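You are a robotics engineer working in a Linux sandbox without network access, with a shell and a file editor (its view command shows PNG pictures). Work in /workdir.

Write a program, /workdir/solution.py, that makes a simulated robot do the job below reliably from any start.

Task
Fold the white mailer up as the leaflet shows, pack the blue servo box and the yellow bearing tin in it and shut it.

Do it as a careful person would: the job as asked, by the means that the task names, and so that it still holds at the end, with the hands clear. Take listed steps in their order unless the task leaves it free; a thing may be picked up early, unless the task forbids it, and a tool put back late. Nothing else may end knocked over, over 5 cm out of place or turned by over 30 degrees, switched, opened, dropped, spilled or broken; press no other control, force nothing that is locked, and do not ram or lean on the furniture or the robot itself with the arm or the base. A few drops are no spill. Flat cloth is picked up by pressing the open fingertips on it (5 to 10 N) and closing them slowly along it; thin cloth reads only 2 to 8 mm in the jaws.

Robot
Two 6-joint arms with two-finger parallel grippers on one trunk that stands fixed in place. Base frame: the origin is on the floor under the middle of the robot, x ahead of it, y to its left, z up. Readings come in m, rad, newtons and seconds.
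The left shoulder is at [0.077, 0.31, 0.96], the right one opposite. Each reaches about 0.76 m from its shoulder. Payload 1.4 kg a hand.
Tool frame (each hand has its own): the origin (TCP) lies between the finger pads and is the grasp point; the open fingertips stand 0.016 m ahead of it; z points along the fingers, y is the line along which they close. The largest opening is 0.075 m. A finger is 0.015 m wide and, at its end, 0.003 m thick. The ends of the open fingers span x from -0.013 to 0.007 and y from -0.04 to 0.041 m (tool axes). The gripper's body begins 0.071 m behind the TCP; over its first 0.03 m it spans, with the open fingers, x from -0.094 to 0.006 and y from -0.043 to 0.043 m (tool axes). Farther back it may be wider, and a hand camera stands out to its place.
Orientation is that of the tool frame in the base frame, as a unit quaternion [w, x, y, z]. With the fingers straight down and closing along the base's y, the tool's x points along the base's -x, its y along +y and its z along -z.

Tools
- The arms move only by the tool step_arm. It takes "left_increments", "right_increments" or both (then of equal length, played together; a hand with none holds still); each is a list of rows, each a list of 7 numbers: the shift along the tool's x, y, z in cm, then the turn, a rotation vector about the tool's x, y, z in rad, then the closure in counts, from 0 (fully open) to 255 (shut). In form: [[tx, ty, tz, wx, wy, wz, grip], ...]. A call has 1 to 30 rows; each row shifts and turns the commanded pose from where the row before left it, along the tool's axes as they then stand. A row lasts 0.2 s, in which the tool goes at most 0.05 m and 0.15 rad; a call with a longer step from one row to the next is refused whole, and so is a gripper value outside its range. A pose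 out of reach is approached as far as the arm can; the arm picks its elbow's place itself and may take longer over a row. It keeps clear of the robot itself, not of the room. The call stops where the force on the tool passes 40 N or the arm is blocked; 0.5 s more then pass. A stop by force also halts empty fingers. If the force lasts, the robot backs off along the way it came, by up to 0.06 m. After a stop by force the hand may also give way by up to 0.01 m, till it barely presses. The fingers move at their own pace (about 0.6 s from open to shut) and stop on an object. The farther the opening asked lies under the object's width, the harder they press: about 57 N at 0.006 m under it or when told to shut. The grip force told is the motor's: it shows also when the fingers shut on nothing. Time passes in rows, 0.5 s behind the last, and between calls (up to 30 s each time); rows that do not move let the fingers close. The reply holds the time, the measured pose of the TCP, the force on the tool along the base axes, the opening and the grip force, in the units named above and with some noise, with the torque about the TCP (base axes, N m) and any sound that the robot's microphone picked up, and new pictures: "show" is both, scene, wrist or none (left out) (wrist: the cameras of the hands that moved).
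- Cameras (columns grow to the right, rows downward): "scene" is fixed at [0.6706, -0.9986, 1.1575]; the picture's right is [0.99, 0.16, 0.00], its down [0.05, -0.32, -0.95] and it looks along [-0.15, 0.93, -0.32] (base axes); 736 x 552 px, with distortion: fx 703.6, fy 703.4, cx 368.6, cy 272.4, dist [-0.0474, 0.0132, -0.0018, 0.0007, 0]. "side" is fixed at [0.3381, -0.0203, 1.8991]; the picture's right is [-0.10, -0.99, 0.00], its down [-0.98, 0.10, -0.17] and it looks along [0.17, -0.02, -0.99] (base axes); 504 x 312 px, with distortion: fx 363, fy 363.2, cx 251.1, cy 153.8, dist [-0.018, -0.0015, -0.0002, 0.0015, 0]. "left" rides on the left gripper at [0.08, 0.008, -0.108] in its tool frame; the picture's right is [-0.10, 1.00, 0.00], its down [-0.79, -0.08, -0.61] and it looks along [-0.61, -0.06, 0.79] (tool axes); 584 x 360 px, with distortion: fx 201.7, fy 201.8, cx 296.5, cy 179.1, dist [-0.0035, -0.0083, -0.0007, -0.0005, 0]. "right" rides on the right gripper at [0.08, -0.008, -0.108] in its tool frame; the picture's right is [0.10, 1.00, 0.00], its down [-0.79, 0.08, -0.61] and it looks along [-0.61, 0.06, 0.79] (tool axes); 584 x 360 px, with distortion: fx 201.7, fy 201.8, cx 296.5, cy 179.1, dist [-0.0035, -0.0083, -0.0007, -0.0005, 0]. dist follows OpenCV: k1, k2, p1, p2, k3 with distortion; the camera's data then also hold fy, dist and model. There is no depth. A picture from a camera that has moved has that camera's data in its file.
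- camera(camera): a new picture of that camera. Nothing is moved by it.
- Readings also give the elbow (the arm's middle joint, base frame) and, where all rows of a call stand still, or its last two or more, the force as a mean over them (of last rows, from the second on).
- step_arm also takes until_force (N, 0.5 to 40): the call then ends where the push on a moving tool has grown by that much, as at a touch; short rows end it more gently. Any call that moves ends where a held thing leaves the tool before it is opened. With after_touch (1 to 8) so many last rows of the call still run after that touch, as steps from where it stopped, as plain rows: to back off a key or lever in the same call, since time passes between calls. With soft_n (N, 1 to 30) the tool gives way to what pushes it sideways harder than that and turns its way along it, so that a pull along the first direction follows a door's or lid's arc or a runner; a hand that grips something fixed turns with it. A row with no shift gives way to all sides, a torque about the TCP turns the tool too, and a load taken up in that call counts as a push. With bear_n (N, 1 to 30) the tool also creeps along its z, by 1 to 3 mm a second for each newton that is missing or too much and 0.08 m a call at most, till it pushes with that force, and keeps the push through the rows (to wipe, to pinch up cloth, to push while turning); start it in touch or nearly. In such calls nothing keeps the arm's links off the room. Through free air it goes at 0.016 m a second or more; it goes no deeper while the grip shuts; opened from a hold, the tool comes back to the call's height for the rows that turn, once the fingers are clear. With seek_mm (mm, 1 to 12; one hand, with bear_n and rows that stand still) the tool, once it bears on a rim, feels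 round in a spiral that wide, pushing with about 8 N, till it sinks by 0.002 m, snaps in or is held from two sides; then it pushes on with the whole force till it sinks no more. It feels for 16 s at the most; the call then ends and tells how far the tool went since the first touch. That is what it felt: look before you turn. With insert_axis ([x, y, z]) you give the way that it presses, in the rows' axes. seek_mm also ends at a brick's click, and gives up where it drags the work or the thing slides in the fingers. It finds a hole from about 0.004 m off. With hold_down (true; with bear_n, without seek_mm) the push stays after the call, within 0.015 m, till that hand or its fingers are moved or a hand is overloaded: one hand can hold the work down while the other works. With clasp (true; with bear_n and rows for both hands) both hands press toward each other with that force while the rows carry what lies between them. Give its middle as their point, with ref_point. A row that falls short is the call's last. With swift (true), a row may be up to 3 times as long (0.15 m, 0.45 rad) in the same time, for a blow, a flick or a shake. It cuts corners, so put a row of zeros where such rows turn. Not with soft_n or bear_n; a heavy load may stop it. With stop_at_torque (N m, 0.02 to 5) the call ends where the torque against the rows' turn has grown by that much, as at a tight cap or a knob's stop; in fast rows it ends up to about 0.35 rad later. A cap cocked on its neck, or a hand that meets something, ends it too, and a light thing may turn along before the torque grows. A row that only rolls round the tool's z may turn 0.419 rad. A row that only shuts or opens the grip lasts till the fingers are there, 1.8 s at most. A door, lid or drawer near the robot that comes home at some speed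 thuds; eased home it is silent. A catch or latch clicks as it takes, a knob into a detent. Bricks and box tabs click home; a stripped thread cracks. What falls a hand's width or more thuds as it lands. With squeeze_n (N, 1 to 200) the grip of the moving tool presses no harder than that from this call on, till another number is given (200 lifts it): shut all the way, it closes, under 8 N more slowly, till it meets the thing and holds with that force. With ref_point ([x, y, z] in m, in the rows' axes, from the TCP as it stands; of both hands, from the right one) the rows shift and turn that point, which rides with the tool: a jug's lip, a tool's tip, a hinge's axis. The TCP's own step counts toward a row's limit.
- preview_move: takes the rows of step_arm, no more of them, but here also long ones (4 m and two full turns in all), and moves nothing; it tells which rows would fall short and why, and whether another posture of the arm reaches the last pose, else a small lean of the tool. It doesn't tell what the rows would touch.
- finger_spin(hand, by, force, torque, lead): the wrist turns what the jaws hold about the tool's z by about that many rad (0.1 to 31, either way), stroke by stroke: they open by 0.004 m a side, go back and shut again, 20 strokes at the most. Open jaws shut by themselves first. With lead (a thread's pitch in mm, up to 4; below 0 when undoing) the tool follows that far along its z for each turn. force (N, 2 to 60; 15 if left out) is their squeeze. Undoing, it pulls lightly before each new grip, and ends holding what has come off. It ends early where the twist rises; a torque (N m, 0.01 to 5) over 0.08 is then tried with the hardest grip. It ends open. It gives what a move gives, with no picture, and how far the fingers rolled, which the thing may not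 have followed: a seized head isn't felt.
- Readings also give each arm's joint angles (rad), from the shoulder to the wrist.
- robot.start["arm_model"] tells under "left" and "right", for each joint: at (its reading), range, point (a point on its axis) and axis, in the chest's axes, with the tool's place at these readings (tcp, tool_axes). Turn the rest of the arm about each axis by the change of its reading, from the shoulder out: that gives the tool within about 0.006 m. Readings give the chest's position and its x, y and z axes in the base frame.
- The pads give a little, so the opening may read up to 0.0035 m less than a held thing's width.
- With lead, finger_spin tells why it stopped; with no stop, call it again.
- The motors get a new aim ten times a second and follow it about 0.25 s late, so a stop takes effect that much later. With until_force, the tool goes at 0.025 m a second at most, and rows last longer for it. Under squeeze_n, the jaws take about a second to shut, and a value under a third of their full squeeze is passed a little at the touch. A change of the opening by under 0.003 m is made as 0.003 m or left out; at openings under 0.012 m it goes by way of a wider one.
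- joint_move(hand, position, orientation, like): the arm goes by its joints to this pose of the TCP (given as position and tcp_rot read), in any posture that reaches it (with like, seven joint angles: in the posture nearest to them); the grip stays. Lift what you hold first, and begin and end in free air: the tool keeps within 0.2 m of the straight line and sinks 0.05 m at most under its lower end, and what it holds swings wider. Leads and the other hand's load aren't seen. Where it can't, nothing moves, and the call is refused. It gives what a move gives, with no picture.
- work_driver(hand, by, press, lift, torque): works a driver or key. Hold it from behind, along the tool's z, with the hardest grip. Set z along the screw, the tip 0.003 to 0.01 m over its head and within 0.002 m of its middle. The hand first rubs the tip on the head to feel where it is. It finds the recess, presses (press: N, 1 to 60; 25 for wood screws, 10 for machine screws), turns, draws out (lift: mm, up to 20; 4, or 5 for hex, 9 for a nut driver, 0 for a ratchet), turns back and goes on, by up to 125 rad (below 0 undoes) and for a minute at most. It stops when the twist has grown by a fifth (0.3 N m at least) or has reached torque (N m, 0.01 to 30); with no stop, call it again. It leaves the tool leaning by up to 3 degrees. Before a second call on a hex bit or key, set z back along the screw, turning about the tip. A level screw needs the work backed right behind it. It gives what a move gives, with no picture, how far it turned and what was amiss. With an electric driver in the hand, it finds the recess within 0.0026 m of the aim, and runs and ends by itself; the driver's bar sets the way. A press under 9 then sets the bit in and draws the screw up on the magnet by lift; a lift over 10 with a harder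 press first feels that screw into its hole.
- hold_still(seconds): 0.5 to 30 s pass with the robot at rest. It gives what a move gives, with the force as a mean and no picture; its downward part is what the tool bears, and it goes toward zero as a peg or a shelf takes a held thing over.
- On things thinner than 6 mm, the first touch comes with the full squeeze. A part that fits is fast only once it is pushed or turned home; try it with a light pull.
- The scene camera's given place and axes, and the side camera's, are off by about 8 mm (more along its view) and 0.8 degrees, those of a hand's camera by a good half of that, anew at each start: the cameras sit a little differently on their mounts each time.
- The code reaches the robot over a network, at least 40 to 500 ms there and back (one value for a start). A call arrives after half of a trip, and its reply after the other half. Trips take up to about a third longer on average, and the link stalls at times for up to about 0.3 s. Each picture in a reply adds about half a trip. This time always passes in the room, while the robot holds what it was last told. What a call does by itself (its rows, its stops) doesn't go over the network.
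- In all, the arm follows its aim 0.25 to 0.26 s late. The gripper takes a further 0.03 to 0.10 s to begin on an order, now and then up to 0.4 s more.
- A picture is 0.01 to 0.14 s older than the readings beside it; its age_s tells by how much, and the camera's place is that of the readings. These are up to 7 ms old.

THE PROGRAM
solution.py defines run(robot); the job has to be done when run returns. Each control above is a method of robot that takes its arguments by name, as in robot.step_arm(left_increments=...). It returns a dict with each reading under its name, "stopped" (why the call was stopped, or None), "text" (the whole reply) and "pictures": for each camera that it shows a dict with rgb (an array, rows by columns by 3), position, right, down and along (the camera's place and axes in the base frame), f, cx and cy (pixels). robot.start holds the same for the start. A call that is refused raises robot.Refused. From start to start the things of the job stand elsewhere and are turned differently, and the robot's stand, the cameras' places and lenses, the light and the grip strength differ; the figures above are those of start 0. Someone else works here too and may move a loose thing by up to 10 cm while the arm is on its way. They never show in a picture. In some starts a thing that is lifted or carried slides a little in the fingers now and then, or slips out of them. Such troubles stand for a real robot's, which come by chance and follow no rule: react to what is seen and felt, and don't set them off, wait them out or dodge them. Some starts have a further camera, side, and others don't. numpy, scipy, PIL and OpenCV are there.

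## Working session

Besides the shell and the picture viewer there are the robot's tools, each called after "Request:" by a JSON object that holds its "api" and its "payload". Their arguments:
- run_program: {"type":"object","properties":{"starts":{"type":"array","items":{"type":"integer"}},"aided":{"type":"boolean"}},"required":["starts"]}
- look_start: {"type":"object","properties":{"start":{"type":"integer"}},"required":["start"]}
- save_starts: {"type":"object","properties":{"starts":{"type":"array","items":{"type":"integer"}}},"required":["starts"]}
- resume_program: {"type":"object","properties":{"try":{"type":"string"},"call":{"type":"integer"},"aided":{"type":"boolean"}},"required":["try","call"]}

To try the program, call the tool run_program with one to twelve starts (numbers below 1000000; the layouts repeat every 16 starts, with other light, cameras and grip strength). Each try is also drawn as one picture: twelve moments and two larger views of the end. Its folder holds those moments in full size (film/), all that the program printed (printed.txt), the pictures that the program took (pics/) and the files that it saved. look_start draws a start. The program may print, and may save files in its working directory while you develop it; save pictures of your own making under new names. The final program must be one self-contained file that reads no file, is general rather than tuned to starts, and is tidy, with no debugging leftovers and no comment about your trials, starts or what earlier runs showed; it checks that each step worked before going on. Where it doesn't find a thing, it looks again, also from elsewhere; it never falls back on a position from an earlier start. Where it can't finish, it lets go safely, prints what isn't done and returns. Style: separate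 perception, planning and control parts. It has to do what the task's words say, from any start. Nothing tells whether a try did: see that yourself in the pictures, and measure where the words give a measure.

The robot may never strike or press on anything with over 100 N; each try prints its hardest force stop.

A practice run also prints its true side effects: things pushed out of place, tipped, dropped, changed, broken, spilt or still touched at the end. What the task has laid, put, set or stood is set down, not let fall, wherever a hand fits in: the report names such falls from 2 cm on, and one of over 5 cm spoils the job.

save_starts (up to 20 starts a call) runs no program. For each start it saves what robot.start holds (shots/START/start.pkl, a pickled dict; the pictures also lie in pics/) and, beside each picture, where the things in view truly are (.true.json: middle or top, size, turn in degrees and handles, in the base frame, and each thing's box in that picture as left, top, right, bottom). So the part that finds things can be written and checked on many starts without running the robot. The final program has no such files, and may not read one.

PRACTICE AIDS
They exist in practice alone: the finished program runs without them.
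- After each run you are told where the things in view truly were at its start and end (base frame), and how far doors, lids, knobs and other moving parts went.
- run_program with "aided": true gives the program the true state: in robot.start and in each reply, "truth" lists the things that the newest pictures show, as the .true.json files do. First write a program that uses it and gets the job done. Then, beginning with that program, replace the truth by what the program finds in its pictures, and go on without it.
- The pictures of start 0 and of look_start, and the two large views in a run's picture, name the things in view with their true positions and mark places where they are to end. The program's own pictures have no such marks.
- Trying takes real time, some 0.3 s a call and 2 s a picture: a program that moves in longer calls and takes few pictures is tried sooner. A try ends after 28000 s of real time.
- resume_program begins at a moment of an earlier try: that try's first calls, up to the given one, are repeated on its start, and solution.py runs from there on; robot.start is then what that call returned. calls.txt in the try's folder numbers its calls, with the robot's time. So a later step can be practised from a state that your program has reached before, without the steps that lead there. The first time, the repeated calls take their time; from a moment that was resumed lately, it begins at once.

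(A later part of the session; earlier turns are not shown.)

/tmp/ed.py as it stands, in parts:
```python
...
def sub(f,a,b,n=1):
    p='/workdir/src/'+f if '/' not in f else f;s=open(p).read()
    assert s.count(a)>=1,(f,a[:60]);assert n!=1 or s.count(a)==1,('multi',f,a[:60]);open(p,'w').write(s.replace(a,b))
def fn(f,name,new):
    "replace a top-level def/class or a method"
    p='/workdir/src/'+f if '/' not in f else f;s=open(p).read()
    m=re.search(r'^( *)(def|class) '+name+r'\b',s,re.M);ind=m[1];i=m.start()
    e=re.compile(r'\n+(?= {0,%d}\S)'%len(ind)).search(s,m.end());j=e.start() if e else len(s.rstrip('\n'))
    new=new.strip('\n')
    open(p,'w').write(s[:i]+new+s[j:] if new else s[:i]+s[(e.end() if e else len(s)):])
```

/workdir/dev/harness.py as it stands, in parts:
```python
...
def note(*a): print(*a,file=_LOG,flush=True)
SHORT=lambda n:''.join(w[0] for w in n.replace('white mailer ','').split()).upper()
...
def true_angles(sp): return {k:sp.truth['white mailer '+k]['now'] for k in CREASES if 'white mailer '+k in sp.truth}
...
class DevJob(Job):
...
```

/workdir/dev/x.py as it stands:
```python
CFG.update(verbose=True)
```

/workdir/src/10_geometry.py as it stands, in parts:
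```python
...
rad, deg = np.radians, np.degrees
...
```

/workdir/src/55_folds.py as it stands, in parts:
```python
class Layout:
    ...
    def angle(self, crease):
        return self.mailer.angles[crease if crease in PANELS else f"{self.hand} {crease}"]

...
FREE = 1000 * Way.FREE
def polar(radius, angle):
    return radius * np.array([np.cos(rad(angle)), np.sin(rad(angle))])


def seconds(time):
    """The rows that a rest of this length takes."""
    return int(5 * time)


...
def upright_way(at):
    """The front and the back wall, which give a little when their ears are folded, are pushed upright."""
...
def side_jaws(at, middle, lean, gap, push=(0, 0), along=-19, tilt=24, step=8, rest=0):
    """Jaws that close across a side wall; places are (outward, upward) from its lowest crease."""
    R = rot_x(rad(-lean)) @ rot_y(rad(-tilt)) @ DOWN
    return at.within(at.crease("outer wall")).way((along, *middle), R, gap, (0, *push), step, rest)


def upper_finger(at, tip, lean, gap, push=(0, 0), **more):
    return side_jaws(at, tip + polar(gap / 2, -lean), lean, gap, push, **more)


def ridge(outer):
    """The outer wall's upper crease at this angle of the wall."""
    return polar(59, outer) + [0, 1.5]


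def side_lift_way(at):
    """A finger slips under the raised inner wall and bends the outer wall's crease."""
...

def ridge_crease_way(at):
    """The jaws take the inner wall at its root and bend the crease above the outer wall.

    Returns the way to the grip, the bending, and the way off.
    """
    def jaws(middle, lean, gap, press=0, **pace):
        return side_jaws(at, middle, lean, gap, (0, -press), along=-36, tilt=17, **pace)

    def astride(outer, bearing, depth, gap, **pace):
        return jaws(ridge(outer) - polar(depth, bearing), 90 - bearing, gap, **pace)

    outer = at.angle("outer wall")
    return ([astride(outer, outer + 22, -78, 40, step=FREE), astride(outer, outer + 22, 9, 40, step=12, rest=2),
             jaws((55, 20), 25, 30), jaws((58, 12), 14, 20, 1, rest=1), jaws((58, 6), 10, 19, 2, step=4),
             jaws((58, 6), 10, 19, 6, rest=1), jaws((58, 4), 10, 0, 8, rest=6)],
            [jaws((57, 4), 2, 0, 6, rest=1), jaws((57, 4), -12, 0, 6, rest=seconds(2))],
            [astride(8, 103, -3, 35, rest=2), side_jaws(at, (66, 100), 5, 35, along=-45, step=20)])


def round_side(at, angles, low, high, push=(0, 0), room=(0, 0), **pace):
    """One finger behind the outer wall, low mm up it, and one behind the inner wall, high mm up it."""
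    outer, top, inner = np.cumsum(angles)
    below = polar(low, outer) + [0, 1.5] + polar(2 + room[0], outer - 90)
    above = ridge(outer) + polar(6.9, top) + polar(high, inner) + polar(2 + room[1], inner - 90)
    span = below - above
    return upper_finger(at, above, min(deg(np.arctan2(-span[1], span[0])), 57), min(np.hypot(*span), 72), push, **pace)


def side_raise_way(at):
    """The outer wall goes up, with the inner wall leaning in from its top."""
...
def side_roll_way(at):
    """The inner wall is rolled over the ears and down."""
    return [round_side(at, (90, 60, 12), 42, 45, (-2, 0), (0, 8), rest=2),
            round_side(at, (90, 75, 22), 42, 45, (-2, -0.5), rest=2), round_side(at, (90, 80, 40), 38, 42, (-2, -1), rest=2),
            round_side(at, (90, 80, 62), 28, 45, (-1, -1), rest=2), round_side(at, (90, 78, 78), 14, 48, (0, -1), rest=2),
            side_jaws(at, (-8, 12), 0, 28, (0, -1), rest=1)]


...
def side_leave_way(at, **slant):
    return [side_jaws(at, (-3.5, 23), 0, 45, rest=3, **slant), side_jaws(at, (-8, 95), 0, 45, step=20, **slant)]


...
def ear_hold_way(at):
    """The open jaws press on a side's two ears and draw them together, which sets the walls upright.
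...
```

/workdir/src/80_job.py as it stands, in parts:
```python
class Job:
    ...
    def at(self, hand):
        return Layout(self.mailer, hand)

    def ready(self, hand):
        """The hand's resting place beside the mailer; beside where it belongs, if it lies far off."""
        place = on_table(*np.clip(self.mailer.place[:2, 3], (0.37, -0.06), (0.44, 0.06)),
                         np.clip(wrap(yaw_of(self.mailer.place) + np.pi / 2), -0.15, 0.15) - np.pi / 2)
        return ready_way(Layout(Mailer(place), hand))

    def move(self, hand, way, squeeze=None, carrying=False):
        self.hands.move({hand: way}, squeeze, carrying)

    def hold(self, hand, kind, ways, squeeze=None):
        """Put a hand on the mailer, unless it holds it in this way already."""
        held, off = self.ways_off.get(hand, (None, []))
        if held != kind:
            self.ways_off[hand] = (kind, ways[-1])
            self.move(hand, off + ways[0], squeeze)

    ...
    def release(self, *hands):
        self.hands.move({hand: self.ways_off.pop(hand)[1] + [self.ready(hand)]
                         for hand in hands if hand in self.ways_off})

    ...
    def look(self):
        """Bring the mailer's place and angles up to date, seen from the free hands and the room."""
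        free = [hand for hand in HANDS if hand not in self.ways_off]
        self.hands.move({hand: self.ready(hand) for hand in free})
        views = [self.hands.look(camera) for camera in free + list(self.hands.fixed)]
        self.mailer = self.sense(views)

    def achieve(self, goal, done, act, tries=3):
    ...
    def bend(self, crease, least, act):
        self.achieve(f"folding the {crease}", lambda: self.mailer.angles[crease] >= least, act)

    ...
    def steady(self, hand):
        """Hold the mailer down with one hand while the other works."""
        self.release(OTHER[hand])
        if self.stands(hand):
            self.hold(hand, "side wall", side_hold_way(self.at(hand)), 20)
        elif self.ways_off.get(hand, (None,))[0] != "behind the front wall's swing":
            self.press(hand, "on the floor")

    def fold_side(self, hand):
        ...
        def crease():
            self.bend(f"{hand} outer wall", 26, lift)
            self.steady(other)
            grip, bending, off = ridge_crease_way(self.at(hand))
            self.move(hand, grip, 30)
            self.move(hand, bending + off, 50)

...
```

```bash
cd /workdir; cat src/30_mailer.py; sed -n 1,75p src/50_planning.py
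```

```text
# ======================================================================================
# The mailer: its die line in mm, from the middle of the floor, x right, y toward the lid
# ======================================================================================

BOARD = 0.003


def mirrored(outline):
    return [(-x, y) for x, y in outline[::-1]]


def both_halves(half):
    return list(half) + mirrored(half)


def flipped(outline):
    return [(x, -y) for x, y in outline[::-1]]


EAR = [(95, 60.3), (144.7, 60.3), (147.9, 63.5), (147.9, 98.7), (124, 112.3), (95, 114.6)]
WING = [(87.3, 118.7), (101, 122), (112.2, 130.3), (124.7, 143.9), (137.8, 165.2),
        (137.8, 202.2), (87.3, 219.6)]
TUCK = [(83.4, 225.3), (83.4, 258.5), (80.8, 267.5), (73.3, 275.2), (63.5, 277.8)]
NOTCH = [(0, -106), (7.5, -108.5), (11.5, -116.8)]

# name: (parent, a point on the crease, the crease's direction, outline anticlockwise)
PANELS = {
    "floor": (None, None, None, both_halves([(98.3, -56.5), (98.3, 56.5)])),
    "front wall": ("floor", (0, -56.5), (-1, 0),
                   mirrored(NOTCH[1:]) + NOTCH + [(95, -116.8), (95, -56.5), (-95, -56.5),
                                                  (-95, -116.8)]),
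    "back wall": ("floor", (0, 56.5), (1, 0), both_halves([(95, 56.5), (95, 115.5)])),
    "lid": ("back wall", (0, 115.5), (1, 0), both_halves([(87.3, 115.5), (87.3, 225.3)])),
    "tuck flap": ("lid", (0, 225.3), (1, 0), both_halves(TUCK)),
}
for _hand, _s in SIDE.items():
    for _name, _parent, _crease, _outline in (
        ("front ear", "front wall", 95, flipped(EAR)),
        ("back ear", "back wall", 95, EAR),
        ("lid wing", "lid", 87.3, WING),
        ("outer wall", "floor", 98.3, [(98.3, -58.3), (157.3, -58.3), (157.3, 58.3), (98.3, 58.3)]),
        ("wall top", f"{_hand} outer wall", 157.3,
         [(157.3, -54.4), (164.2, -54.4), (164.2, 54.4), (157.3, 54.4)]),
        ("inner wall", f"{_hand} wall top", 164.2,
         [(164.2, -54.4), (222.8, -51.6), (222.8, 51.6), (164.2, 54.4)]),
    ):
        PANELS[f"{_hand} {_name}"] = (_parent, (_s * _crease, 0), (0, -_s),
                                      _outline if _s > 0 else mirrored(_outline))
CREASES = [name for name in PANELS if name != "floor"]


def panel_poses(angles):
    """For each panel the transform from the flat blank to its place at these angles (degrees)."""
    poses = {"floor": np.eye(4)}
    for name in CREASES:
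        parent, point, direction, _ = PANELS[name]
        hinge = np.append(mm(*point), BOARD / 2)
        R = rot_exp(np.append(direction, 0) * rad(angles.get(name, 0.0)))
        poses[name] = poses[parent] @ pose(hinge - R @ hinge, R)
    return poses


def blank_mask(x, y):
    """Which of these places (m) the flat blank covers."""
    image = np.zeros((1200, 1200), np.uint8)
    for *_, outline in PANELS.values():
        cv2.fillPoly(image, [np.round(np.array(outline) * 2 + 600).astype(np.int32)], 1)
    return map_coordinates(image, [y * 2000 + 600, x * 2000 + 600], order=0) > 0


def blank_rim(step=4.0):
    """Points on the outer rim of the flat blank's upper face, and their outward normals."""
    points, normals = [], []
    for *_, outline in PANELS.values():
        for a, b in zip(np.array(outline), np.roll(outline, -1, 0)):
            length = np.linalg.norm(b - a)
            count = int(length / step) if length > 9 else 0
            for t in (np.arange(count) + 0.5) / max(count, 1):
                points.append((a + t * (b - a)) / 1000)
                normals.append([(b[1] - a[1]) / length, (a[0] - b[0]) / length])
    points, normals = np.array(points), np.array(normals)
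    outside = ~blank_mask(*(points + 0.005 * normals).T)
    at_tab = (abs(points[:, 0]) > 0.22) & (abs(abs(points[:, 1]) - 0.03) < 0.014)
    keep = outside & ~at_tab
    return (np.column_stack([points[keep], np.full(keep.sum(), BOARD)]),
            np.column_stack([normals[keep], np.zeros(keep.sum())]))


def crease_frame(name, angles):
    """A frame on a crease, in its parent's under side: x along it, y out over the unfolded flap."""
    parent, point, direction, _ = PANELS[name]
    frame = pose(mm(*point, 0), rot_z(np.arctan2(direction[1], direction[0])))
    return panel_poses(angles)[parent] @ frame


class Mailer:
    """The mailer's place on the table, and each crease's angle in degrees."""

    def __init__(self, place, angles=None):
        self.place = place
        self.angles = {**dict.fromkeys(CREASES, 0.0), **(angles or {})}

    def folded(self, angles):
        return Mailer(self.place, {**self.angles, **angles})


class Thing:
    """A thing to pack.

    turns (degrees) leave it alike, grip (mm) is where along it the jaws take it, and slot (mm)
    is its place in the mailer.
    """

    def __init__(self, name, size, turns, grip, slot):
        self.name, self.size, self.turns, self.grip, self.slot = name, size, turns, grip, slot


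THINGS = (Thing("blue servo box", mm(75, 46, 20), (0, 180), -9, (-33, 3)),
          Thing("yellow bearing tin", mm(49, 49, 16), range(0, 360, 15), 0, (32, -6)))


# ======================================================================================
# Planning
# ======================================================================================

class Way:
    """A point on a hand's way: its true pose, opening (m) and the push (N) it is to give.

    The step is the longest row (m) on the leg that leads there and rest is rows spent there.
    With a slack (m), the hand goes on only if it has come that near.
    """

    FREE = 0.03

    def __init__(self, tool, opening=None, push=(0, 0, 0), step=FREE, rest=0, slack=None):
        self.tool, self.opening, self.push = tool, opening, np.asarray(push, float)
        self.step, self.rest, self.slack = step, rest, slack


UP = np.array([0.0, 0.0, 1.0])
HAND_CORNERS = np.array([mm(x, y, z) for xs, ys, zs in (((105,), (-20, 20), (-96, -129)),
                                                        ((-94, 8), (-48, 48), (-54, -84)),
                                                        ((-74, -14), (-28, 28), (-120, -160, -200)))
                         for x in xs for y in ys for z in zs])
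SHELF_X, SHELF_Z = 0.16, 0.905


def leaning(bearing, lean, roll=0):
    """Tool axes with the fingers leaning toward a bearing; unrolled, the camera trails (degrees)."""
    return rot_z(rad(bearing)) @ rot_y(-rad(lean)) @ DOWN @ rot_z(rad(roll))


def tip_at(point, R):
    """The tool's pose with the middle of the fingertips at a point."""
    return pose(point - R @ TIP, R)


def tip_drop(R, opening=0.0):
    """How far the fingertips' lowest corner lies under their middle."""
    return 0.0063 * abs(R[2, 0]) + (0.004 + opening / 2) * abs(R[2, 1])


def ease(arm, tools):
    """How freely an arm takes these poses: from 1 on, clear of its joints' ends and the trunk."""
    worst = np.inf
    for tool in tools:
        tool = getattr(tool, "tool", tool)
        corners = apply(tool, HAND_CORNERS)
        body = np.maximum(corners[:, 0] - SHELF_X, corners[:, 2] - SHELF_Z).min()
        worst = min(worst, joint_room(arm.joints(tool)) / 0.08, body / 0.025)
        if worst < 0:
            break
    return worst


def first_free(arm, plans, enough=1.0):
    """The first of these ways that the arm takes freely, else the freest; and its ease."""
    best = (None, -np.inf)
    for plan in plans:
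        score = ease(arm, plan)
        if score > best[1]:
            best = (plan, score)
        if score >= enough:
            break
    return best


# Nooks in the flat blank's rim: a fingertip's place in them, the way out, and the bearings in
# which it can push on the two edges.
NOOKS = [(mm(side * x, y, 0), unit([side * out_x, out_y, 0]), [90 + side * (bearing - 90) for bearing in pushes])
         for side in (1, -1)
         for x, y, out_x, out_y, pushes in ((154, 63, 1, 1, (180, 270)), (154, -63, 1, -1, (180, 90)),
                                            (110, 121, 1, 0.3, (127, 265)), (90, 227, 1, 0.8, (180, 251)))]
NOOKS.append((mm(0, -116, 0), unit([0, -1, 0]), (45, 135)))
CAGES = [(a, b) for a in NOOKS for b in NOOKS
         if a is not b and min(unit(a[0] - b[0]) @ a[1], unit(b[0] - a[0]) @ b[1]) > 0.45]
```

```bash
cd /workdir; for r in 088 089 090 091; do echo "### $r"; sed 's/  */ /g;s/\[ /[/g' runs/${r}_start*/log.txt | awk '/== ears|resumed/{f=1} f' | cut -c1-150 | head -24; done
```

```text
### 088
resumed /workdir/runs/078_start1/ck_walls.pkl 0.0007
 182 act l[-120 -25 95] w0/0 FW=79 LFE=79 @391,11,-90
 184 act l[-169 -5 94] w0/0 BW=78 LBE=76 @391,11,-90
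LOOK 188 fold_ears: FW=77 BW=78 LFE=78 LBE=76 @391,11,-90
 189 release r[190 -26 139] w0/33 @392,11,-90
 190 hold l[-36 7 10] w0/0 @392,11,-90
 192 act r[120 -26 103] w0/33 RFE=80 @392,11,-90
 194 act r[171 -4 96] w0/33 FW=75 RFE=77 RBE=76 @392,11,-90
LOOK 198 fold_ears: RFE=77 RBE=76 @392,11,-90
== ears call 199 t=535
 201 lift r[225 -19 85] w11/0 RFE=82 RBE=83 ROW=32 @392,11,-90
LOOK 205 lift: RFE=82 RBE=83 ROW=32 @392,11,-90
 207 crease r[158 -35 6] w3/29 RBE=76 ROW=-0 RWT=65 RIW=11 @392,11,-90
 209 crease r[166 -44 101] w35/0 ROW=11 RWT=50 RIW=25 @392,11,-90
LOOK 213 crease: RBE=76 ROW=11 RWT=50 @392,11,-90
 215 hold l[-86 -1 63] w72/0 LLW=24 @392,11,-90
 216 roll r[92 -18 63] w59/1 RBE=84 ROW=74 RWT=60 RIW=29 @392,11,-90
 217 roll l[-84 4 56] w26/0 LLW=12 RFE=86 RBE=89 RLW=-2 @392,11,-90
 219 roll r[89 -11 15] w29/0 FW=84 BW=91 LBE=83 LLW=16 RFE=89 ROW=89 RWT=80 RIW=82 @391,14,-92
 220 roll r[96 -13 16] w8/58 LBE=87 RWT=68 RIW=112 @393,16,-92
 221 roll r[95 -14 27] w16/1 RIW=105 @393,16,-92 tilt 1
 222 roll r[96 -13 27] w10/5 RIW=109 @393,16,-92 tilt 1
 223 roll r[94 -13 14] w11/6 @393,16,-92
 224 roll r[96 -14 13] w9/58 @393,16,-92
### 089
resumed /workdir/runs/088_start1/ck_ears.pkl 0.0009
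 201 lift r[225 -19 85] w11/0 RFE=82 RBE=83 ROW=32 @392,11,-90
LOOK 205 lift: RFE=82 RBE=83 ROW=32 @392,11,-90
 207 crease r[158 -36 6] w3/30 RBE=76 ROW=-0 RWT=62 RIW=15 @392,11,-90
 209 crease r[166 -45 101] w35/0 ROW=11 RWT=49 RIW=26 @392,11,-90
LOOK 213 crease: RBE=76 ROW=11 RWT=49 @392,11,-90
 215 hold l[-85 1 64] w75/0 FW=78 BW=72 LLW=24 @392,11,-90
 216 roll r[92 -18 62] w59/1 LFE=81 RBE=83 ROW=72 RWT=62 RIW=30 @392,11,-90
 217 roll l[-85 2 57] w29/0 LFE=78 LLW=12 RFE=86 RBE=89 @392,12,-91
 #218 stopped in row 30 (right hand): the held thing left the tool; the commanded pose is now the measured one
 219 roll r[88 -14 14] w28/1 FW=85 LFE=75 LBE=73 LLW=16 RFE=89 ROW=89 RWT=91 RIW=70 @392,13,-92
 220 lock r[89 -15 13] w24/5 RWT=88 RIW=77 @392,13,-92
 221 lock r[90 -13 27] w21/7 LOW=4 RWT=83 RIW=84 @392,13,-92 tilt 4
 222 lock r[90 -15 13] w21/8 LBE=70 LOW=1 @392,13,-92
 223 roll l[-89 -3 120] w60/0 BW=82 LFE=62 LBE=60 LLW=20 RWT=75 RIW=96 @392,10,-92
 225 roll l[-99 -26 93] w40/0 LFE=79 RWT=70 RIW=110 @391,12,-91
 226 roll l[-105 16 92] w40/0 L=-3 LBE=76 LLW=16 @393,11,-92
 227 lock r[95 -15 11] w9/8 @393,11,-92
 228 lock r[96 -15 28] w9/14 @391,12,-91
 229 lock r[94 -17 15] w9/12 RWT=74 RIW=106 @391,12,-91
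 230 lock r[95 -17 15] w9/11 @391,12,-91
 231 lock r[96 -18 28] w9/14 @392,12,-90 tilt 2
 232 lock r[96 -20 15] w9/12 RWT=78 RIW=102 @390,14,-90
 233 roll r[91 -17 95] w45/0 @391,13,-90 tilt 2
### 090
resumed /workdir/runs/088_start1/ck_ears.pkl 0.0009
 200 release l[-190 -25 138] w0/0 @392,11,-90
 201 hold r[36 6 10] w0/33 @392,11,-90
 203 lift l[-224 -20 82] w11/0 LBE=82 LOW=32 @392,11,-90
LOOK 207 lift: LBE=82 LOW=32 @392,11,-90
 #208 stopped in row 28 (left hand): the force on the tool passed its limit at 40 N 
 208 crease l[-156 -35 7] w19/2 LBE=76 LOW=5 LWT=13 LIW=52 @392,10,-90
 209 back_off l[-184 -54 100] w39/0 LOW=20 LWT=1 LIW=26 @392,0,-89
 210 back_off r[28 -29 96] w0/33 @392,0,-89
LOOK 215 back_off: LBE=76 LOW=20 @392,0,-89
 216 hold r[40 -1 8] w0/33 @392,0,-89
 #217 stopped in row 12 (left hand): the force on the tool passed its limit at 40 N 
 217 crease l[-155 -40 19] w40/0 @393,1,-89
 218 back_off l[-203 -61 95] w60/0 @393,1,-89
 219 back_off r[41 -32 94] w0/33 @394,2,-89
LOOK 224 back_off: @394,2,-89
 225 hold r[41 -1 8] w0/32 @394,2,-89
 227 crease l[-159 -35 6] w3/30 LOW=-0 LWT=59 LIW=19 @394,2,-89
 229 crease l[-164 -46 100] w35/0 LOW=11 LWT=49 LIW=27 @394,2,-89
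LOOK 233 crease: LOW=11 LWT=49 @394,2,-89
 235 hold r[88 -6 63] w75/0 RFE=82 @394,2,-89
 236 roll l[-90 -19 61] w58/1 LFE=85 LBE=85 LOW=75 LWT=58 LIW=30 @394,2,-89
 237 roll r[87 -15 60] w28/1 LFE=89 RFE=79 @394,2,-88
 239 roll l[-88 -17 14] w26/1 FW=92 LBE=90 LOW=90 LWT=70 LIW=92 @395,2,-89
### 091
resumed /workdir/runs/088_start1/ck_ears.pkl 0.0009
 200 release l[-190 -25 139] w0/0 F2 @392,11,-90
 201 hold r[37 5 10] w0/33 F22 @393,12,-90
 203 lift l[-224 -19 83] w11/0 F2 LBE=82 LOW=32 @393,12,-90
LOOK 207 lift: LBE=82 LOW=32 @393,12,-90
 209 crease l[-161 -34 7] w4/29 F17 LBE=76 LOW=-0 LWT=44 LIW=40 @393,12,-90
 210 crease l[-163 -46 100] w35/0 F2 LOW=13 LWT=41 LIW=28 @393,12,-90
LOOK 214 crease: LBE=76 LOW=13 LWT=41 @393,12,-90
 216 lift l[-226 -19 82] w11/0 F2 LOW=9 LWT=32 LIW=22 @393,12,-90
LOOK 220 lift: LOW=9 LWT=32 LIW=22 @393,12,-90
 222 lift l[-224 -19 82] w11/0 F1 @393,12,-90
LOOK 226 lift: @393,12,-90
 228 lift l[-225 -19 80] w11/0 F4 @393,12,-90
LOOK 232 lift: @393,12,-90
 in achieve
 raise Unfinished(goal)
<run_path>.Unfinished: folding the left outer wall

END FW=75 BW=76 LFE=79 LBE=76 LLW=27 LOW=9 LWT=32 LIW=22 RFE=77 RBE=76 RIW=24 @393,12,-90 calls 232 real 77 from 18:39:34
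```

```bash
cd /workdir/dev; cat > /tmp/e.py <<'EOF'
from ed import *
fn('55_folds.py','ridge_crease_way','''def ridge_crease_way(at):
    """The jaws take the inner wall at its root and bend the crease above the outer wall.

    Returns the way to the grip, the bending, and the way off.
    """
    def jaws(middle, lean, gap, press=0, **pace):
        return side_jaws(at, middle, lean, gap, (-press / 3, -press), along=-36, tilt=17, **pace)

    def astride(outer, bearing, depth, gap, **pace):
        return jaws(ridge(outer) - polar(depth, bearing), 90 - bearing, gap, **pace)

    outer, bearing = at.angle("outer wall"), min(inner_wall_slope(at), 72)
    depth = min(9, (ridge(outer)[1] - polar(20, bearing)[0] - 9) / np.sin(rad(bearing)))
    return ([astride(outer, bearing, -78, 40, step=FREE), astride(outer, bearing, depth, 40, step=12, rest=2),
             jaws((55, 20), 25, 30), jaws((57, 12), 16, 23, 1, rest=1), jaws((57, 6), 13, 22, 2, step=4),
             jaws((57, 6), 13, 22, 6, rest=1), jaws((57, 4), 16, 0, 8, rest=6)],
            [jaws((57, 4), 16, 0, 8, rest=2), jaws((57, 4), 2, 0, 6, rest=1), jaws((57, 4), -12, 0, 6, rest=seconds(2))],
            [astride(8, 103, -3, 35, rest=2), side_jaws(at, (66, 100), 5, 35, along=-45, step=20)])


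def inner_wall_slope(at):
    return sum(at.angle(crease) for crease in ("outer wall", "wall top", "inner wall"))
''')
sub('80_job.py','''            self.bend(f"{hand} outer wall", 26, lift)
''','''            self.achieve(f"lifting the {hand} side flap", lambda: inner_wall_slope(self.at(hand)) > 48, lift)
''')
sub('80_job.py','''self.move(hand, grip, 30)
            self.move(hand, bending''','''self.move(hand, grip, 22)
            self.move(hand, bending''')
EOF
cat ed.py; python3 /tmp/e.py; cd ..; dev/mk dev/x.py
```

```text
import re,sys
def sub(f,a,b,n=1):
    p='/workdir/src/'+f if '/' not in f else f;s=open(p).read()
    assert s.count(a)>=1,(f,a[:60]);assert n!=1 or s.count(a)==1,('multi',f,a[:60]);open(p,'w').write(s.replace(a,b))
def fn(f,name,new):
    "replace a top-level def/class or a method"
    p='/workdir/src/'+f if '/' not in f else f;s=open(p).read()
    m=re.search(r'^( *)(def|class) '+name+r'\b',s,re.M);ind=m[1];i=m.start()
    e=re.compile(r'\n+(?= {0,%d}\S)'%len(ind)).search(s,m.end());j=e.start() if e else len(s.rstrip('\n'))
    new=new.strip('\n')
    open(p,'w').write(s[:i]+new+s[j:] if new else s[:i]+s[(e.end() if e else len(s)):])
```

Request:
{"api": "resume_program", "payload": {"try": "088_start1", "call": 199, "aided": true}}

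```text
start 1: the program ran to its end; ended at 671 s after 38 calls; force stops 0; side effects: none; picture: runs/092_start1/film.png
truly, at the start (base frame, m): white mailer middle [0.379, -0.068, 0.741], turned -93.0 degrees; blue servo box middle [0.455, 0.297, 0.75], turned -53.0 degrees; white mailer inside top [0.383, -0.068, 0.743], turned -93.0 degrees; yellow bearing tin middle [0.441, -0.378, 0.748], turned 55.0 degrees; white mailer left front ear middle [0.301, 0.056, 0.741], turned to -0.0 degrees (shut 90.0, open 0.0); white mailer left outer wall middle [0.386, 0.06, 0.741], turned to -0.0 degrees (shut 90.0, open 0.0); white mailer left wall top middle [0.387, 0.093, 0.741], turned to 0.0 degrees (shut 90.0, open 0.0); white mailer left inner wall middle [0.389, 0.125, 0.741], turned to 0.0 degrees (shut 90.0, open 0.0); white mailer front wall middle [0.293, -0.063, 0.741], turned to 0.0 degrees (shut 90.0, open 0.0); white mailer left back ear middle [0.47, 0.047, 0.741], turned to 0.0 degrees (shut 90.0, open 0.0); white mailer back wall middle [0.465, -0.073, 0.741], turned to -0.0 degrees (shut 90.0, open 0.0); white mailer right front ear middle [0.287, -0.183, 0.741], turned to -0.0 degrees (shut 90.0, open 0.0); white mailer right inner wall middle [0.368, -0.261, 0.741], turned to 0.0 degrees (shut 90.0, open 0.0); white mailer right outer wall middle [0.371, -0.196, 0.741], turned to -0.0 degrees (shut 90.0, open 0.0); white mailer left lid wing middle [0.556, 0.031, 0.741], turned to 0.0 degrees (shut 90.0, open 0.0); white mailer right wall top middle [0.37, -0.229, 0.741], turned to 0.0 degrees (shut 90.0, open 0.0)
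truly, at the end (base frame, m): white mailer middle [0.391, 0.009, 0.741], turned -88.0 degrees; blue servo box middle [0.445, 0.424, 0.75], turned 19.0 degrees; white mailer inside top [0.395, 0.009, 0.743], turned -88.0 degrees; yellow bearing tin middle [0.44, -0.411, 0.748], turned 119.0 degrees; white mailer left wall top middle [0.387, 0.144, 0.79], turned to 46.8 degrees (shut 90.0, open 0.0); white mailer left lid wing middle [0.452, 0.119, 0.856], turned to 8.2 degrees (shut 90.0, open 0.0); white mailer left inner wall middle [0.388, 0.116, 0.802], turned to 65.5 degrees (shut 90.0, open 0.0); white mailer right lid wing middle [0.461, -0.098, 0.856], turned to 0.2 degrees (shut 90.0, open 0.0); white mailer right inner wall middle [0.397, -0.182, 0.755], turned to 23.6 degrees (shut 90.0, open 0.0); white mailer left outer wall middle [0.388, 0.126, 0.764], turned to 50.2 degrees (shut 90.0, open 0.0); white mailer right front ear middle [0.356, -0.093, 0.774], turned to 76.8 degrees (shut 90.0, open 0.0); white mailer left front ear middle [0.35, 0.107, 0.774], turned to 79.1 degrees (shut 90.0, open 0.0); white mailer right wall top middle [0.396, -0.152, 0.742], turned to 0.6 degrees (shut 90.0, open 0.0); white mailer left back ear middle [0.423, 0.108, 0.772], turned to 82.2 degrees (shut 90.0, open 0.0); white mailer right back ear middle [0.429, -0.091, 0.772], turned to 76.5 degrees (shut 90.0, open 0.0); white mailer right outer wall middle [0.395, -0.119, 0.742], turned to 0.7 degrees (shut 90.0, open 0.0)
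truly, parts that move: white mailer left front ear turns from 90 (shut) to 0 (open) degrees: -0 at the start, -0 to 89.6 on the way, 79.1 at the end; white mailer left outer wall turns from 90 (shut) to 0 (open) degrees: -0 at the start, -0.2 to 90 on the way, 50.2 at the end; white mailer left wall top turns from 90 (shut) to 0 (open) degrees: 0 at the start, 0 to 76.4 on the way, 46.8 at the end; white mailer left inner wall turns from 90 (shut) to 0 (open) degrees: 0 at the start, 0 to 110.7 on the way, 65.5 at the end; white mailer front wall turns from 90 (shut) to 0 (open) degrees: 0 at the start, 0 to 84.2 on the way, 77.8 at the end; white mailer left back ear turns from 90 (shut) to 0 (open) degrees: 0 at the start, 0 to 89.6 on the way, 82.2 at the end; white mailer back wall turns from 90 (shut) to 0 (open) degrees: -0 at the start, -0 to 85.3 on the way, 84.7 at the end; white mailer right front ear turns from 90 (shut) to 0 (open) degrees: -0 at the start, -0 to 77.9 on the way, 76.8 at the end
```

```bash
cd /workdir; dev/lg 1 150 "release|hold"
```

```text
#### 092_start1
resumed /workdir/runs/088_start1/ck_ears.pkl 0.0009
 203 lift l[-224 -18 82] w11/0 F2 LBE=82 LOW=31 @392,11,-90
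LOOK 207 lift: LOW=31 @392,11,-90
 209 crease l[-160 -35 6] w5/24 F15 LBE=76 LOW=-0 LWT=38 LIW=40 @392,11,-90
 211 crease l[-164 -45 99] w35/0 F3 LOW=10 LWT=48 LIW=28 @392,11,-90
LOOK 215 crease: LOW=10 LWT=48 @392,11,-90
 218 roll l[-191 -22 138] w0/39 F3 FW=83 BW=85 L=-1 @392,11,-89
 221 roll l[-92 -19 60] w59/1 F3 LFE=86 LBE=86 LOW=72 LWT=60 LIW=34 @392,10,-89
 222 roll r[84 0 60] w44/0 F18 LLW=-2 @391,9,-89
 224 roll l[-89 -12 12] w29/1 F3 LFE=89 LBE=90 LLW=8 LOW=88 LWT=76 LIW=86 RBE=79 @390,8,-88
 225 roll l[-97 -12 11] w9/32 F3 LWT=69 LIW=111 @390,8,-88
 226 roll l[-97 -12 12] w9/11 F5 @390,8,-88
 227 roll l[-97 -14 21] w9/31 F13 RBE=82 @390,8,-88
 228 roll l[-97 -15 7] w9/10 F1 @390,8,-88
 229 roll l[-97 -15 22] w9/31 F15 @390,8,-89
 230 roll l[-97 -14 8] w9/8 F5 @390,8,-88
 231 roll l[-93 -13 93] w45/0 F1 LIW=85 @390,8,-88
LOOK 237 roll: FW=78 BW=85 LBE=82 LLW=8 LOW=50 LIW=66 @391,9,-88
, in achieve
 raise Unfinished(goal)
<run_path>.Unfinished: locking the left side wall

END FW=78 BW=85 LFE=79 LBE=82 LLW=8 LOW=50 LWT=47 LIW=66 RFE=77 RBE=76 RIW=24 @391,9,-88 calls 237 real 121 from 18:44:14
```

```bash
cd /workdir; cat > dev/x1.py <<'EOF'
CFG.update(verbose=True,stop='lroll')
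def T(job,label=''):
    sp=job.hands.robot;a=true_angles(sp);note('   ',label,' '.join(f'{SHORT(k)}={a[k]:.0f}' for k in('front wall','back wall','left outer wall','left wall top','left inner wall','right outer wall','right wall top','right inner wall')),'clicks',job.hands.clicks)
def steps(self):
    hand,other='left','right'
    def lroll():
        self.steady(other);self.move(hand, side_lift_way(self.at(hand)), 12);self.look()
        grip, bending, off = ridge_crease_way(self.at(hand))
        self.move(hand, grip, 22);self.move(hand, bending + off, 50);self.look()
        at, self.hands.clicks, on_ears = self.at(hand), 0, ear_hold_way(self.at(other))
        self.move(hand, upright_way(at) + [self.ready(hand)])
        self.hold(other, "ears", on_ears, 4)
        self.move(hand, side_raise_way(at), 10)
        self.move(other, on_ears[1])
        self.move(hand, side_roll_way(at))
    return [('ears',None),('lroll',lroll),('exp',lambda:exp(self))]
DevJob.steps=steps
EOF
dev/mk dev/x1.py
```

```text
(no output)
```

Request:
{"api": "resume_program", "payload": {"try": "088_start1", "call": 199, "aided": true}}

```text
start 1: the program ran to its end; ended at 610 s after 22 calls; force stops 1, the hardest at 40 N; side effects: none; picture: runs/093_start1/film.png
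truly, at the start (base frame, m): white mailer middle [0.379, -0.068, 0.741], turned -93.0 degrees; blue servo box middle [0.455, 0.297, 0.75], turned -53.0 degrees; white mailer inside top [0.383, -0.068, 0.743], turned -93.0 degrees; yellow bearing tin middle [0.441, -0.378, 0.748], turned 55.0 degrees; white mailer left front ear middle [0.301, 0.056, 0.741], turned to -0.0 degrees (shut 90.0, open 0.0); white mailer left outer wall middle [0.386, 0.06, 0.741], turned to -0.0 degrees (shut 90.0, open 0.0); white mailer left wall top middle [0.387, 0.093, 0.741], turned to 0.0 degrees (shut 90.0, open 0.0); white mailer left inner wall middle [0.389, 0.125, 0.741], turned to 0.0 degrees (shut 90.0, open 0.0); white mailer front wall middle [0.293, -0.063, 0.741], turned to 0.0 degrees (shut 90.0, open 0.0); white mailer left back ear middle [0.47, 0.047, 0.741], turned to 0.0 degrees (shut 90.0, open 0.0); white mailer back wall middle [0.465, -0.073, 0.741], turned to -0.0 degrees (shut 90.0, open 0.0); white mailer right front ear middle [0.287, -0.183, 0.741], turned to -0.0 degrees (shut 90.0, open 0.0); white mailer right inner wall middle [0.368, -0.261, 0.741], turned to 0.0 degrees (shut 90.0, open 0.0); white mailer right outer wall middle [0.371, -0.196, 0.741], turned to -0.0 degrees (shut 90.0, open 0.0); white mailer left lid wing middle [0.556, 0.031, 0.741], turned to 0.0 degrees (shut 90.0, open 0.0); white mailer right wall top middle [0.37, -0.229, 0.741], turned to 0.0 degrees (shut 90.0, open 0.0)
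truly, at the end (base frame, m): white mailer middle [0.392, 0.011, 0.741], turned -89.0 degrees; blue servo box middle [0.445, 0.424, 0.75], turned 19.0 degrees; white mailer inside top [0.396, 0.011, 0.743], turned -89.0 degrees; yellow bearing tin middle [0.44, -0.411, 0.748], turned 119.0 degrees; white mailer right front ear middle [0.357, -0.09, 0.773], turned to 76.5 degrees (shut 90.0, open 0.0); white mailer right back ear middle [0.428, -0.089, 0.772], turned to 76.5 degrees (shut 90.0, open 0.0); white mailer left inner wall middle [0.39, 0.173, 0.787], turned to 27.4 degrees (shut 90.0, open 0.0); white mailer left wall top middle [0.39, 0.169, 0.755], turned to 48.7 degrees (shut 90.0, open 0.0); white mailer right outer wall middle [0.393, -0.117, 0.742], turned to 0.0 degrees (shut 90.0, open 0.0); white mailer right lid wing middle [0.461, -0.097, 0.856], turned to 0.2 degrees (shut 90.0, open 0.0); white mailer right wall top middle [0.394, -0.15, 0.742], turned to 0.7 degrees (shut 90.0, open 0.0); white mailer left outer wall middle [0.391, 0.139, 0.747], turned to 10.5 degrees (shut 90.0, open 0.0); white mailer right inner wall middle [0.394, -0.179, 0.754], turned to 23.7 degrees (shut 90.0, open 0.0); white mailer left front ear middle [0.355, 0.11, 0.773], turned to 79.0 degrees (shut 90.0, open 0.0); white mailer front wall middle [0.332, 0.01, 0.771], turned to 82.6 degrees (shut 90.0, open 0.0); white mailer back wall middle [0.451, 0.012, 0.771], turned to 85.1 degrees (shut 90.0, open 0.0)
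truly, parts that move: white mailer left front ear turns from 90 (shut) to 0 (open) degrees: -0 at the start, -0 to 81.7 on the way, 79 at the end; white mailer left outer wall turns from 90 (shut) to 0 (open) degrees: -0 at the start, -0.1 to 67.1 on the way, 10.5 at the end; white mailer left wall top turns from 90 (shut) to 0 (open) degrees: 0 at the start, 0 to 54.3 on the way, 48.7 at the end; white mailer left inner wall turns from 90 (shut) to 0 (open) degrees: 0 at the start, 0 to 43.7 on the way, 27.4 at the end; white mailer front wall turns from 90 (shut) to 0 (open) degrees: 0 at the start, 0 to 82.9 on the way, 82.6 at the end; white mailer left back ear turns from 90 (shut) to 0 (open) degrees: 0 at the start, 0 to 82.2 on the way, 75.7 at the end; white mailer back wall turns from 90 (shut) to 0 (open) degrees: -0 at the start, -0 to 85.3 on the way, 85.1 at the end; white mailer right front ear turns from 90 (shut) to 0 (open) degrees: -0 at the start, -0 to 76.7 on the way, 76.5 at the end
```

```bash
cd /workdir; dev/lg 1 150 "release|hold"
```

```text
#### 093_start1
resumed /workdir/runs/088_start1/ck_ears.pkl 0.0009
 203 lroll l[-224 -19 82] w11/0 F3 LBE=82 LOW=32 @392,11,-90
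LOOK 207 lroll: LOW=32 @392,11,-90
 209 lroll l[-160 -35 6] w4/25 F16 LBE=76 LOW=-0 LWT=44 LIW=34 @392,11,-90
 211 lroll l[-164 -46 99] w36/0 F5 LOW=10 LWT=49 LIW=27 @392,11,-90
LOOK 215 lroll: LOW=10 LWT=49 @392,11,-90
 218 lroll l[-190 -22 138] w0/10 F3 FW=83 BW=85 L=-1 @392,11,-89
 #221 stopped in row 10 (left hand): the force on the tool passed its limit at 40 N 
 221 lroll l[-206 -21 33] w68/0 F1 @392,11,-89
f.hands.move({hand: way}, squeeze, carrying)
 ~~~~~~~~~~~~~~~^^^^^^^^^^^^^^^^^^^^^^^^^^^^^^^^
 File "solution.py", line 1800, in _move2
 try: _move(self,ways,*a,**k)
 ~~~~~^^^^^^^^^^^^^^^^^^
 File "solution.py", line 1327, in move
 raise Hindered(self.reply["stopped"] or "a pose was out of reach")
<run_path>.Hindered: stopped in row 10 (left hand): the force on the tool passed its limit at 40 N (the readings are from after the stop); the command

END FW=83 BW=85 LFE=79 LBE=76 LLW=27 LOW=10 LWT=49 LIW=27 RFE=76 RBE=76 RIW=24 @392,11,-89 calls 221 real 74 from 18:48:20
```

```bash
cd /workdir/dev; cat > /tmp/e.py <<'EOF'
from ed import *
sub('55_folds.py','''    return upper_finger(at, above, min(deg(np.arctan2(-span[1], span[0])), 57), min(np.hypot(*span), 72), push, **pace)
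''','''    lean = min(deg(np.arctan2(-span[1], span[0])), 57)
    over_table = (above[1] - 14) / np.sin(rad(lean)) if lean > 45 else np.inf
    return upper_finger(at, above, lean, min(np.hypot(*span), over_table, 72), push, **pace)
''')
EOF
python3 /tmp/e.py; cd ..; dev/mk dev/x1.py
```

```text
(no output)
```

Request:
{"api": "resume_program", "payload": {"try": "088_start1", "call": 199, "aided": true}}

```text
start 1: the program ran to its end; ended at 627 s after 26 calls; force stops 0; side effects: parcel left side is still touched; parcel left inner is still touched; parcel right front ear is still touched; picture: runs/094_start1/film.png
truly, at the start (base frame, m): white mailer middle [0.379, -0.068, 0.741], turned -93.0 degrees; blue servo box middle [0.455, 0.297, 0.75], turned -53.0 degrees; white mailer inside top [0.383, -0.068, 0.743], turned -93.0 degrees; yellow bearing tin middle [0.441, -0.378, 0.748], turned 55.0 degrees; white mailer left front ear middle [0.301, 0.056, 0.741], turned to -0.0 degrees (shut 90.0, open 0.0); white mailer left outer wall middle [0.386, 0.06, 0.741], turned to -0.0 degrees (shut 90.0, open 0.0); white mailer left wall top middle [0.387, 0.093, 0.741], turned to 0.0 degrees (shut 90.0, open 0.0); white mailer left inner wall middle [0.389, 0.125, 0.741], turned to 0.0 degrees (shut 90.0, open 0.0); white mailer front wall middle [0.293, -0.063, 0.741], turned to 0.0 degrees (shut 90.0, open 0.0); white mailer left back ear middle [0.47, 0.047, 0.741], turned to 0.0 degrees (shut 90.0, open 0.0); white mailer back wall middle [0.465, -0.073, 0.741], turned to -0.0 degrees (shut 90.0, open 0.0); white mailer right front ear middle [0.287, -0.183, 0.741], turned to -0.0 degrees (shut 90.0, open 0.0); white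 mailer right inner wall middle [0.368, -0.261, 0.741], turned to 0.0 degrees (shut 90.0, open 0.0); white mailer right outer wall middle [0.371, -0.196, 0.741], turned to -0.0 degrees (shut 90.0, open 0.0); white mailer left lid wing middle [0.556, 0.031, 0.741], turned to 0.0 degrees (shut 90.0, open 0.0); white mailer right wall top middle [0.37, -0.229, 0.741], turned to 0.0 degrees (shut 90.0, open 0.0)
truly, at the end (base frame, m): white mailer middle [0.393, 0.009, 0.741], turned -89.0 degrees; blue servo box middle [0.445, 0.424, 0.75], turned 19.0 degrees; white mailer inside top [0.397, 0.009, 0.743], turned -89.0 degrees; yellow bearing tin middle [0.44, -0.411, 0.748], turned 119.0 degrees; white mailer left front ear middle [0.361, 0.104, 0.769], turned to 89.5 degrees (shut 90.0, open 0.0); white mailer left inner wall middle [0.392, 0.091, 0.773], turned to 67.9 degrees (shut 90.0, open 0.0); white mailer left outer wall middle [0.391, 0.108, 0.771], turned to 89.6 degrees (shut 90.0, open 0.0); white mailer left wall top middle [0.391, 0.104, 0.8], turned to 92.4 degrees (shut 90.0, open 0.0); white mailer right front ear middle [0.362, -0.091, 0.769], turned to 77.3 degrees (shut 90.0, open 0.0); white mailer right back ear middle [0.427, -0.091, 0.771], turned to 76.5 degrees (shut 90.0, open 0.0); white mailer left back ear middle [0.424, 0.105, 0.771], turned to 89.5 degrees (shut 90.0, open 0.0); white mailer right outer wall middle [0.394, -0.119, 0.742], turned to 0.7 degrees (shut 90.0, open 0.0); white mailer right lid wing middle [0.457, -0.099, 0.856], turned to 0.2 degrees (shut 90.0, open 0.0); white mailer right wall top middle [0.394, -0.151, 0.742], turned to 0.7 degrees (shut 90.0, open 0.0); white mailer front wall middle [0.337, 0.009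, 0.771], turned to 91.3 degrees (shut 90.0, open 0.0); white mailer right inner wall middle [0.395, -0.181, 0.755], turned to 23.7 degrees (shut 90.0, open 0.0)
truly, parts that move: white mailer left front ear turns from 90 (shut) to 0 (open) degrees: -0 at the start, -0 to 89.5 on the way, 89.5 at the end; white mailer left outer wall turns from 90 (shut) to 0 (open) degrees: -0 at the start, -0.1 to 89.9 on the way, 89.6 at the end; white mailer left wall top turns from 90 (shut) to 0 (open) degrees: 0 at the start, 0 to 92.4 on the way, 92.4 at the end; white mailer left inner wall turns from 90 (shut) to 0 (open) degrees: 0 at the start, 0 to 68 on the way, 67.9 at the end; white mailer front wall turns from 90 (shut) to 0 (open) degrees: 0 at the start, 0 to 91.3 on the way, 91.3 at the end; white mailer left back ear turns from 90 (shut) to 0 (open) degrees: 0 at the start, 0 to 89.5 on the way, 89.5 at the end; white mailer back wall turns from 90 (shut) to 0 (open) degrees: -0 at the start, -0 to 85.3 on the way, 85.2 at the end; white mailer right front ear turns from 90 (shut) to 0 (open) degrees: -0 at the start, -0 to 79.2 on the way, 77.3 at the end
```

```bash
cd /workdir; dev/lg 1 150 "release|hold" | tail -8
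```

```text
 211 lroll l[-163 -45 100] w35/0 F2 LOW=11 @392,11,-90
LOOK 215 lroll: LOW=11 LWT=49 @392,11,-90
 218 lroll l[-189 -25 139] w0/40 F3 FW=83 BW=85 L=-1 @392,11,-90
 221 lroll l[-92 -17 61] w59/1 F3 LFE=86 LBE=87 LOW=73 LWT=59 LIW=32 RBE=79 @392,10,-89
 222 lroll r[85 -3 60] w50/3 F19 LLW=-2 @392,10,-89
 224 lroll l[-88 -15 12] w28/0 F2 FW=91 LFE=90 LBE=90 LOW=90 LWT=92 LIW=68 RBE=76 @393,9,-89
== lroll call 225 t=627
END FW=91 BW=85 LFE=90 LBE=90 LOW=90 LWT=92 LIW=68 RFE=77 RBE=76 RIW=24 @393,9,-89 calls 225 real 100 from 18:50:32
```

```bash
cd /workdir; sed -i "s/stop='lroll'/stop=None/" dev/x1.py; cat > dev/x2.py <<'EOF'
def exp(self):
    hand,other='left','right';at=self.at(hand)
    def jaws(z,gap,press=0,lean=0,**pace): return side_jaws(at,(-3.5,z),lean,gap,(0,-press),**pace)
    self.release(other);T(self,'released')
    self.move(hand,[jaws(12,0,2,rest=8)],35);T(self,'squeezed')
    for lean in(-7,-14,-21):
        self.move(hand,[jaws(12,0,10,lean,rest=2)]);T(self,f'twist {lean}')
    self.move(hand,[jaws(12,0,5,0,rest=2)]);T(self,'back')
    self.move(hand,side_leave_way(at));T(self,'left')
EOF
cat dev/x1.py dev/x2.py > /tmp/x.py; dev/mk /tmp/x.py
```

```text
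(no output)
```

Request:
{"api": "resume_program", "payload": {"try": "094_start1", "call": 225, "aided": true}}

```text
start 1: the program ran to its end; ended at 640 s after 5 calls; force stops 0; side effects: parcel left side is still touched; parcel left inner is still touched; picture: runs/095_start1/film.png
truly, at the start (base frame, m): white mailer middle [0.379, -0.068, 0.741], turned -93.0 degrees; blue servo box middle [0.455, 0.297, 0.75], turned -53.0 degrees; white mailer inside top [0.383, -0.068, 0.743], turned -93.0 degrees; yellow bearing tin middle [0.441, -0.378, 0.748], turned 55.0 degrees; white mailer left front ear middle [0.301, 0.056, 0.741], turned to -0.0 degrees (shut 90.0, open 0.0); white mailer left outer wall middle [0.386, 0.06, 0.741], turned to -0.0 degrees (shut 90.0, open 0.0); white mailer left wall top middle [0.387, 0.093, 0.741], turned to 0.0 degrees (shut 90.0, open 0.0); white mailer left inner wall middle [0.389, 0.125, 0.741], turned to 0.0 degrees (shut 90.0, open 0.0); white mailer front wall middle [0.293, -0.063, 0.741], turned to 0.0 degrees (shut 90.0, open 0.0); white mailer left back ear middle [0.47, 0.047, 0.741], turned to 0.0 degrees (shut 90.0, open 0.0); white mailer back wall middle [0.465, -0.073, 0.741], turned to -0.0 degrees (shut 90.0, open 0.0); white mailer right front ear middle [0.287, -0.183, 0.741], turned to -0.0 degrees (shut 90.0, open 0.0); white mailer right inner wall middle [0.368, -0.261, 0.741], turned to 0.0 degrees (shut 90.0, open 0.0); white mailer right outer wall middle [0.371, -0.196, 0.741], turned to -0.0 degrees (shut 90.0, open 0.0); white mailer left lid wing middle [0.556, 0.031, 0.741], turned to 0.0 degrees (shut 90.0, open 0.0); white mailer right wall top middle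 [0.37, -0.229, 0.741], turned to 0.0 degrees (shut 90.0, open 0.0)
truly, at the end (base frame, m): white mailer middle [0.4, -0.041, 0.742], turned -90.0 degrees; blue servo box middle [0.445, 0.424, 0.75], turned 19.0 degrees; white mailer inside top [0.404, -0.041, 0.743], turned -90.0 degrees; yellow bearing tin middle [0.44, -0.411, 0.748], turned 119.0 degrees; white mailer left front ear middle [0.365, 0.054, 0.772], turned to 90.0 degrees (shut 90.0, open 0.0); white mailer left outer wall middle [0.4, 0.057, 0.771], turned to 90.5 degrees (shut 90.0, open 0.0); white mailer left inner wall middle [0.4, 0.051, 0.773], turned to 100.9 degrees (shut 90.0, open 0.0); white mailer left wall top middle [0.4, 0.053, 0.801], turned to 79.5 degrees (shut 90.0, open 0.0); white mailer left back ear middle [0.434, 0.054, 0.772], turned to 90.0 degrees (shut 90.0, open 0.0); white mailer front wall middle [0.341, -0.041, 0.771], turned to 84.7 degrees (shut 90.0, open 0.0); white mailer right lid wing middle [0.47, -0.149, 0.856], turned to 0.2 degrees (shut 90.0, open 0.0); white mailer back wall middle [0.46, -0.041, 0.771], turned to 84.0 degrees (shut 90.0, open 0.0); white mailer left lid wing middle [0.465, 0.068, 0.856], turned to 8.0 degrees (shut 90.0, open 0.0); white mailer right front ear middle [0.366, -0.141, 0.772], turned to 78.1 degrees (shut 90.0, open 0.0); white mailer right back ear middle [0.436, -0.142, 0.772], turned to 76.0 degrees (shut 90.0, open 0.0); white mailer right inner wall middle [0.402, -0.231, 0.754], turned to 23.5 degrees (shut 90.0, open 0.0)
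truly, parts that move: white mailer left front ear turns from 90 (shut) to 0 (open) degrees: -0 at the start, -0 to 90 on the way, 90 at the end; white mailer left outer wall turns from 90 (shut) to 0 (open) degrees: -0 at the start, -0.1 to 90.5 on the way, 90.5 at the end; white mailer left wall top turns from 90 (shut) to 0 (open) degrees: 0 at the start, 0 to 79.5 on the way, 79.5 at the end; white mailer left inner wall turns from 90 (shut) to 0 (open) degrees: 0 at the start, 0 to 109 on the way, 100.9 at the end; white mailer front wall turns from 90 (shut) to 0 (open) degrees: 0 at the start, 0 to 92.5 on the way, 84.7 at the end; white mailer left back ear turns from 90 (shut) to 0 (open) degrees: 0 at the start, 0 to 90 on the way, 90 at the end; white mailer back wall turns from 90 (shut) to 0 (open) degrees: -0 at the start, -0 to 87.4 on the way, 84 at the end; white mailer right front ear turns from 90 (shut) to 0 (open) degrees: -0 at the start, -0 to 79.2 on the way, 78.1 at the end
```

```bash
cd /workdir; dev/lg 1 150 "release |hold"
```

```text
#### 095_start1
resumed /workdir/runs/094_start1/ck_lroll.pkl 0.0012
 released FW=85 BW=84 LOW=88 LWT=92 LIW=80 ROW=1 RWT=0 RIW=24 clicks 0
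 227 exp l[-97 -15 12] w9/39 F2 LIW=109 @390,4,-90 tilt 1
 squeezed FW=85 BW=84 LOW=90 LWT=92 LIW=109 ROW=1 RWT=0 RIW=24 clicks 0
 228 exp l[-97 -15 14] w9/35 F13 LIW=106 @392,2,-90
 twist -7 FW=85 BW=84 LOW=90 LWT=92 LIW=106 ROW=1 RWT=0 RIW=24 clicks 0
 229 exp l[-98 -15 14] w10/38 F14 @396,-21,-90
 twist -14 FW=85 BW=84 LOW=90 LWT=92 LIW=104 ROW=1 RWT=0 RIW=24 clicks 0
 #230 heard: click, click
 230 exp l[-100 -18 10] w11/37 F15 LIW=101 @400,-41,-90
d,[jaws(12,0,10,lean,rest=2)]);T(self,f'twist {lean}')
 ~~~~~~~~~^^^^^^^^^^^^^^^^^^^^^^^^^^^^^^^^^^
 File "solution.py", line 1492, in move
 self.hands.move({hand: way}, squeeze, carrying)
 ~~~~~~~~~~~~~~~^^^^^^^^^^^^^^^^^^^^^^^^^^^^^^^^
 File "solution.py", line 1802, in _move2
 try: _move(self,ways,*a,**k)
 ~~~~~^^^^^^^^^^^^^^^^^^
 File "solution.py", line 1336, in move
 raise Hindered(f"the {hand} hand was held back")
<run_path>.Hindered: the left hand was held back

END FW=85 BW=84 LFE=90 LBE=90 LLW=8 LOW=90 LWT=92 LIW=101 RFE=78 RBE=76 RIW=24 @400,-41,-90 calls 230 real 16 from 18:54:55
```

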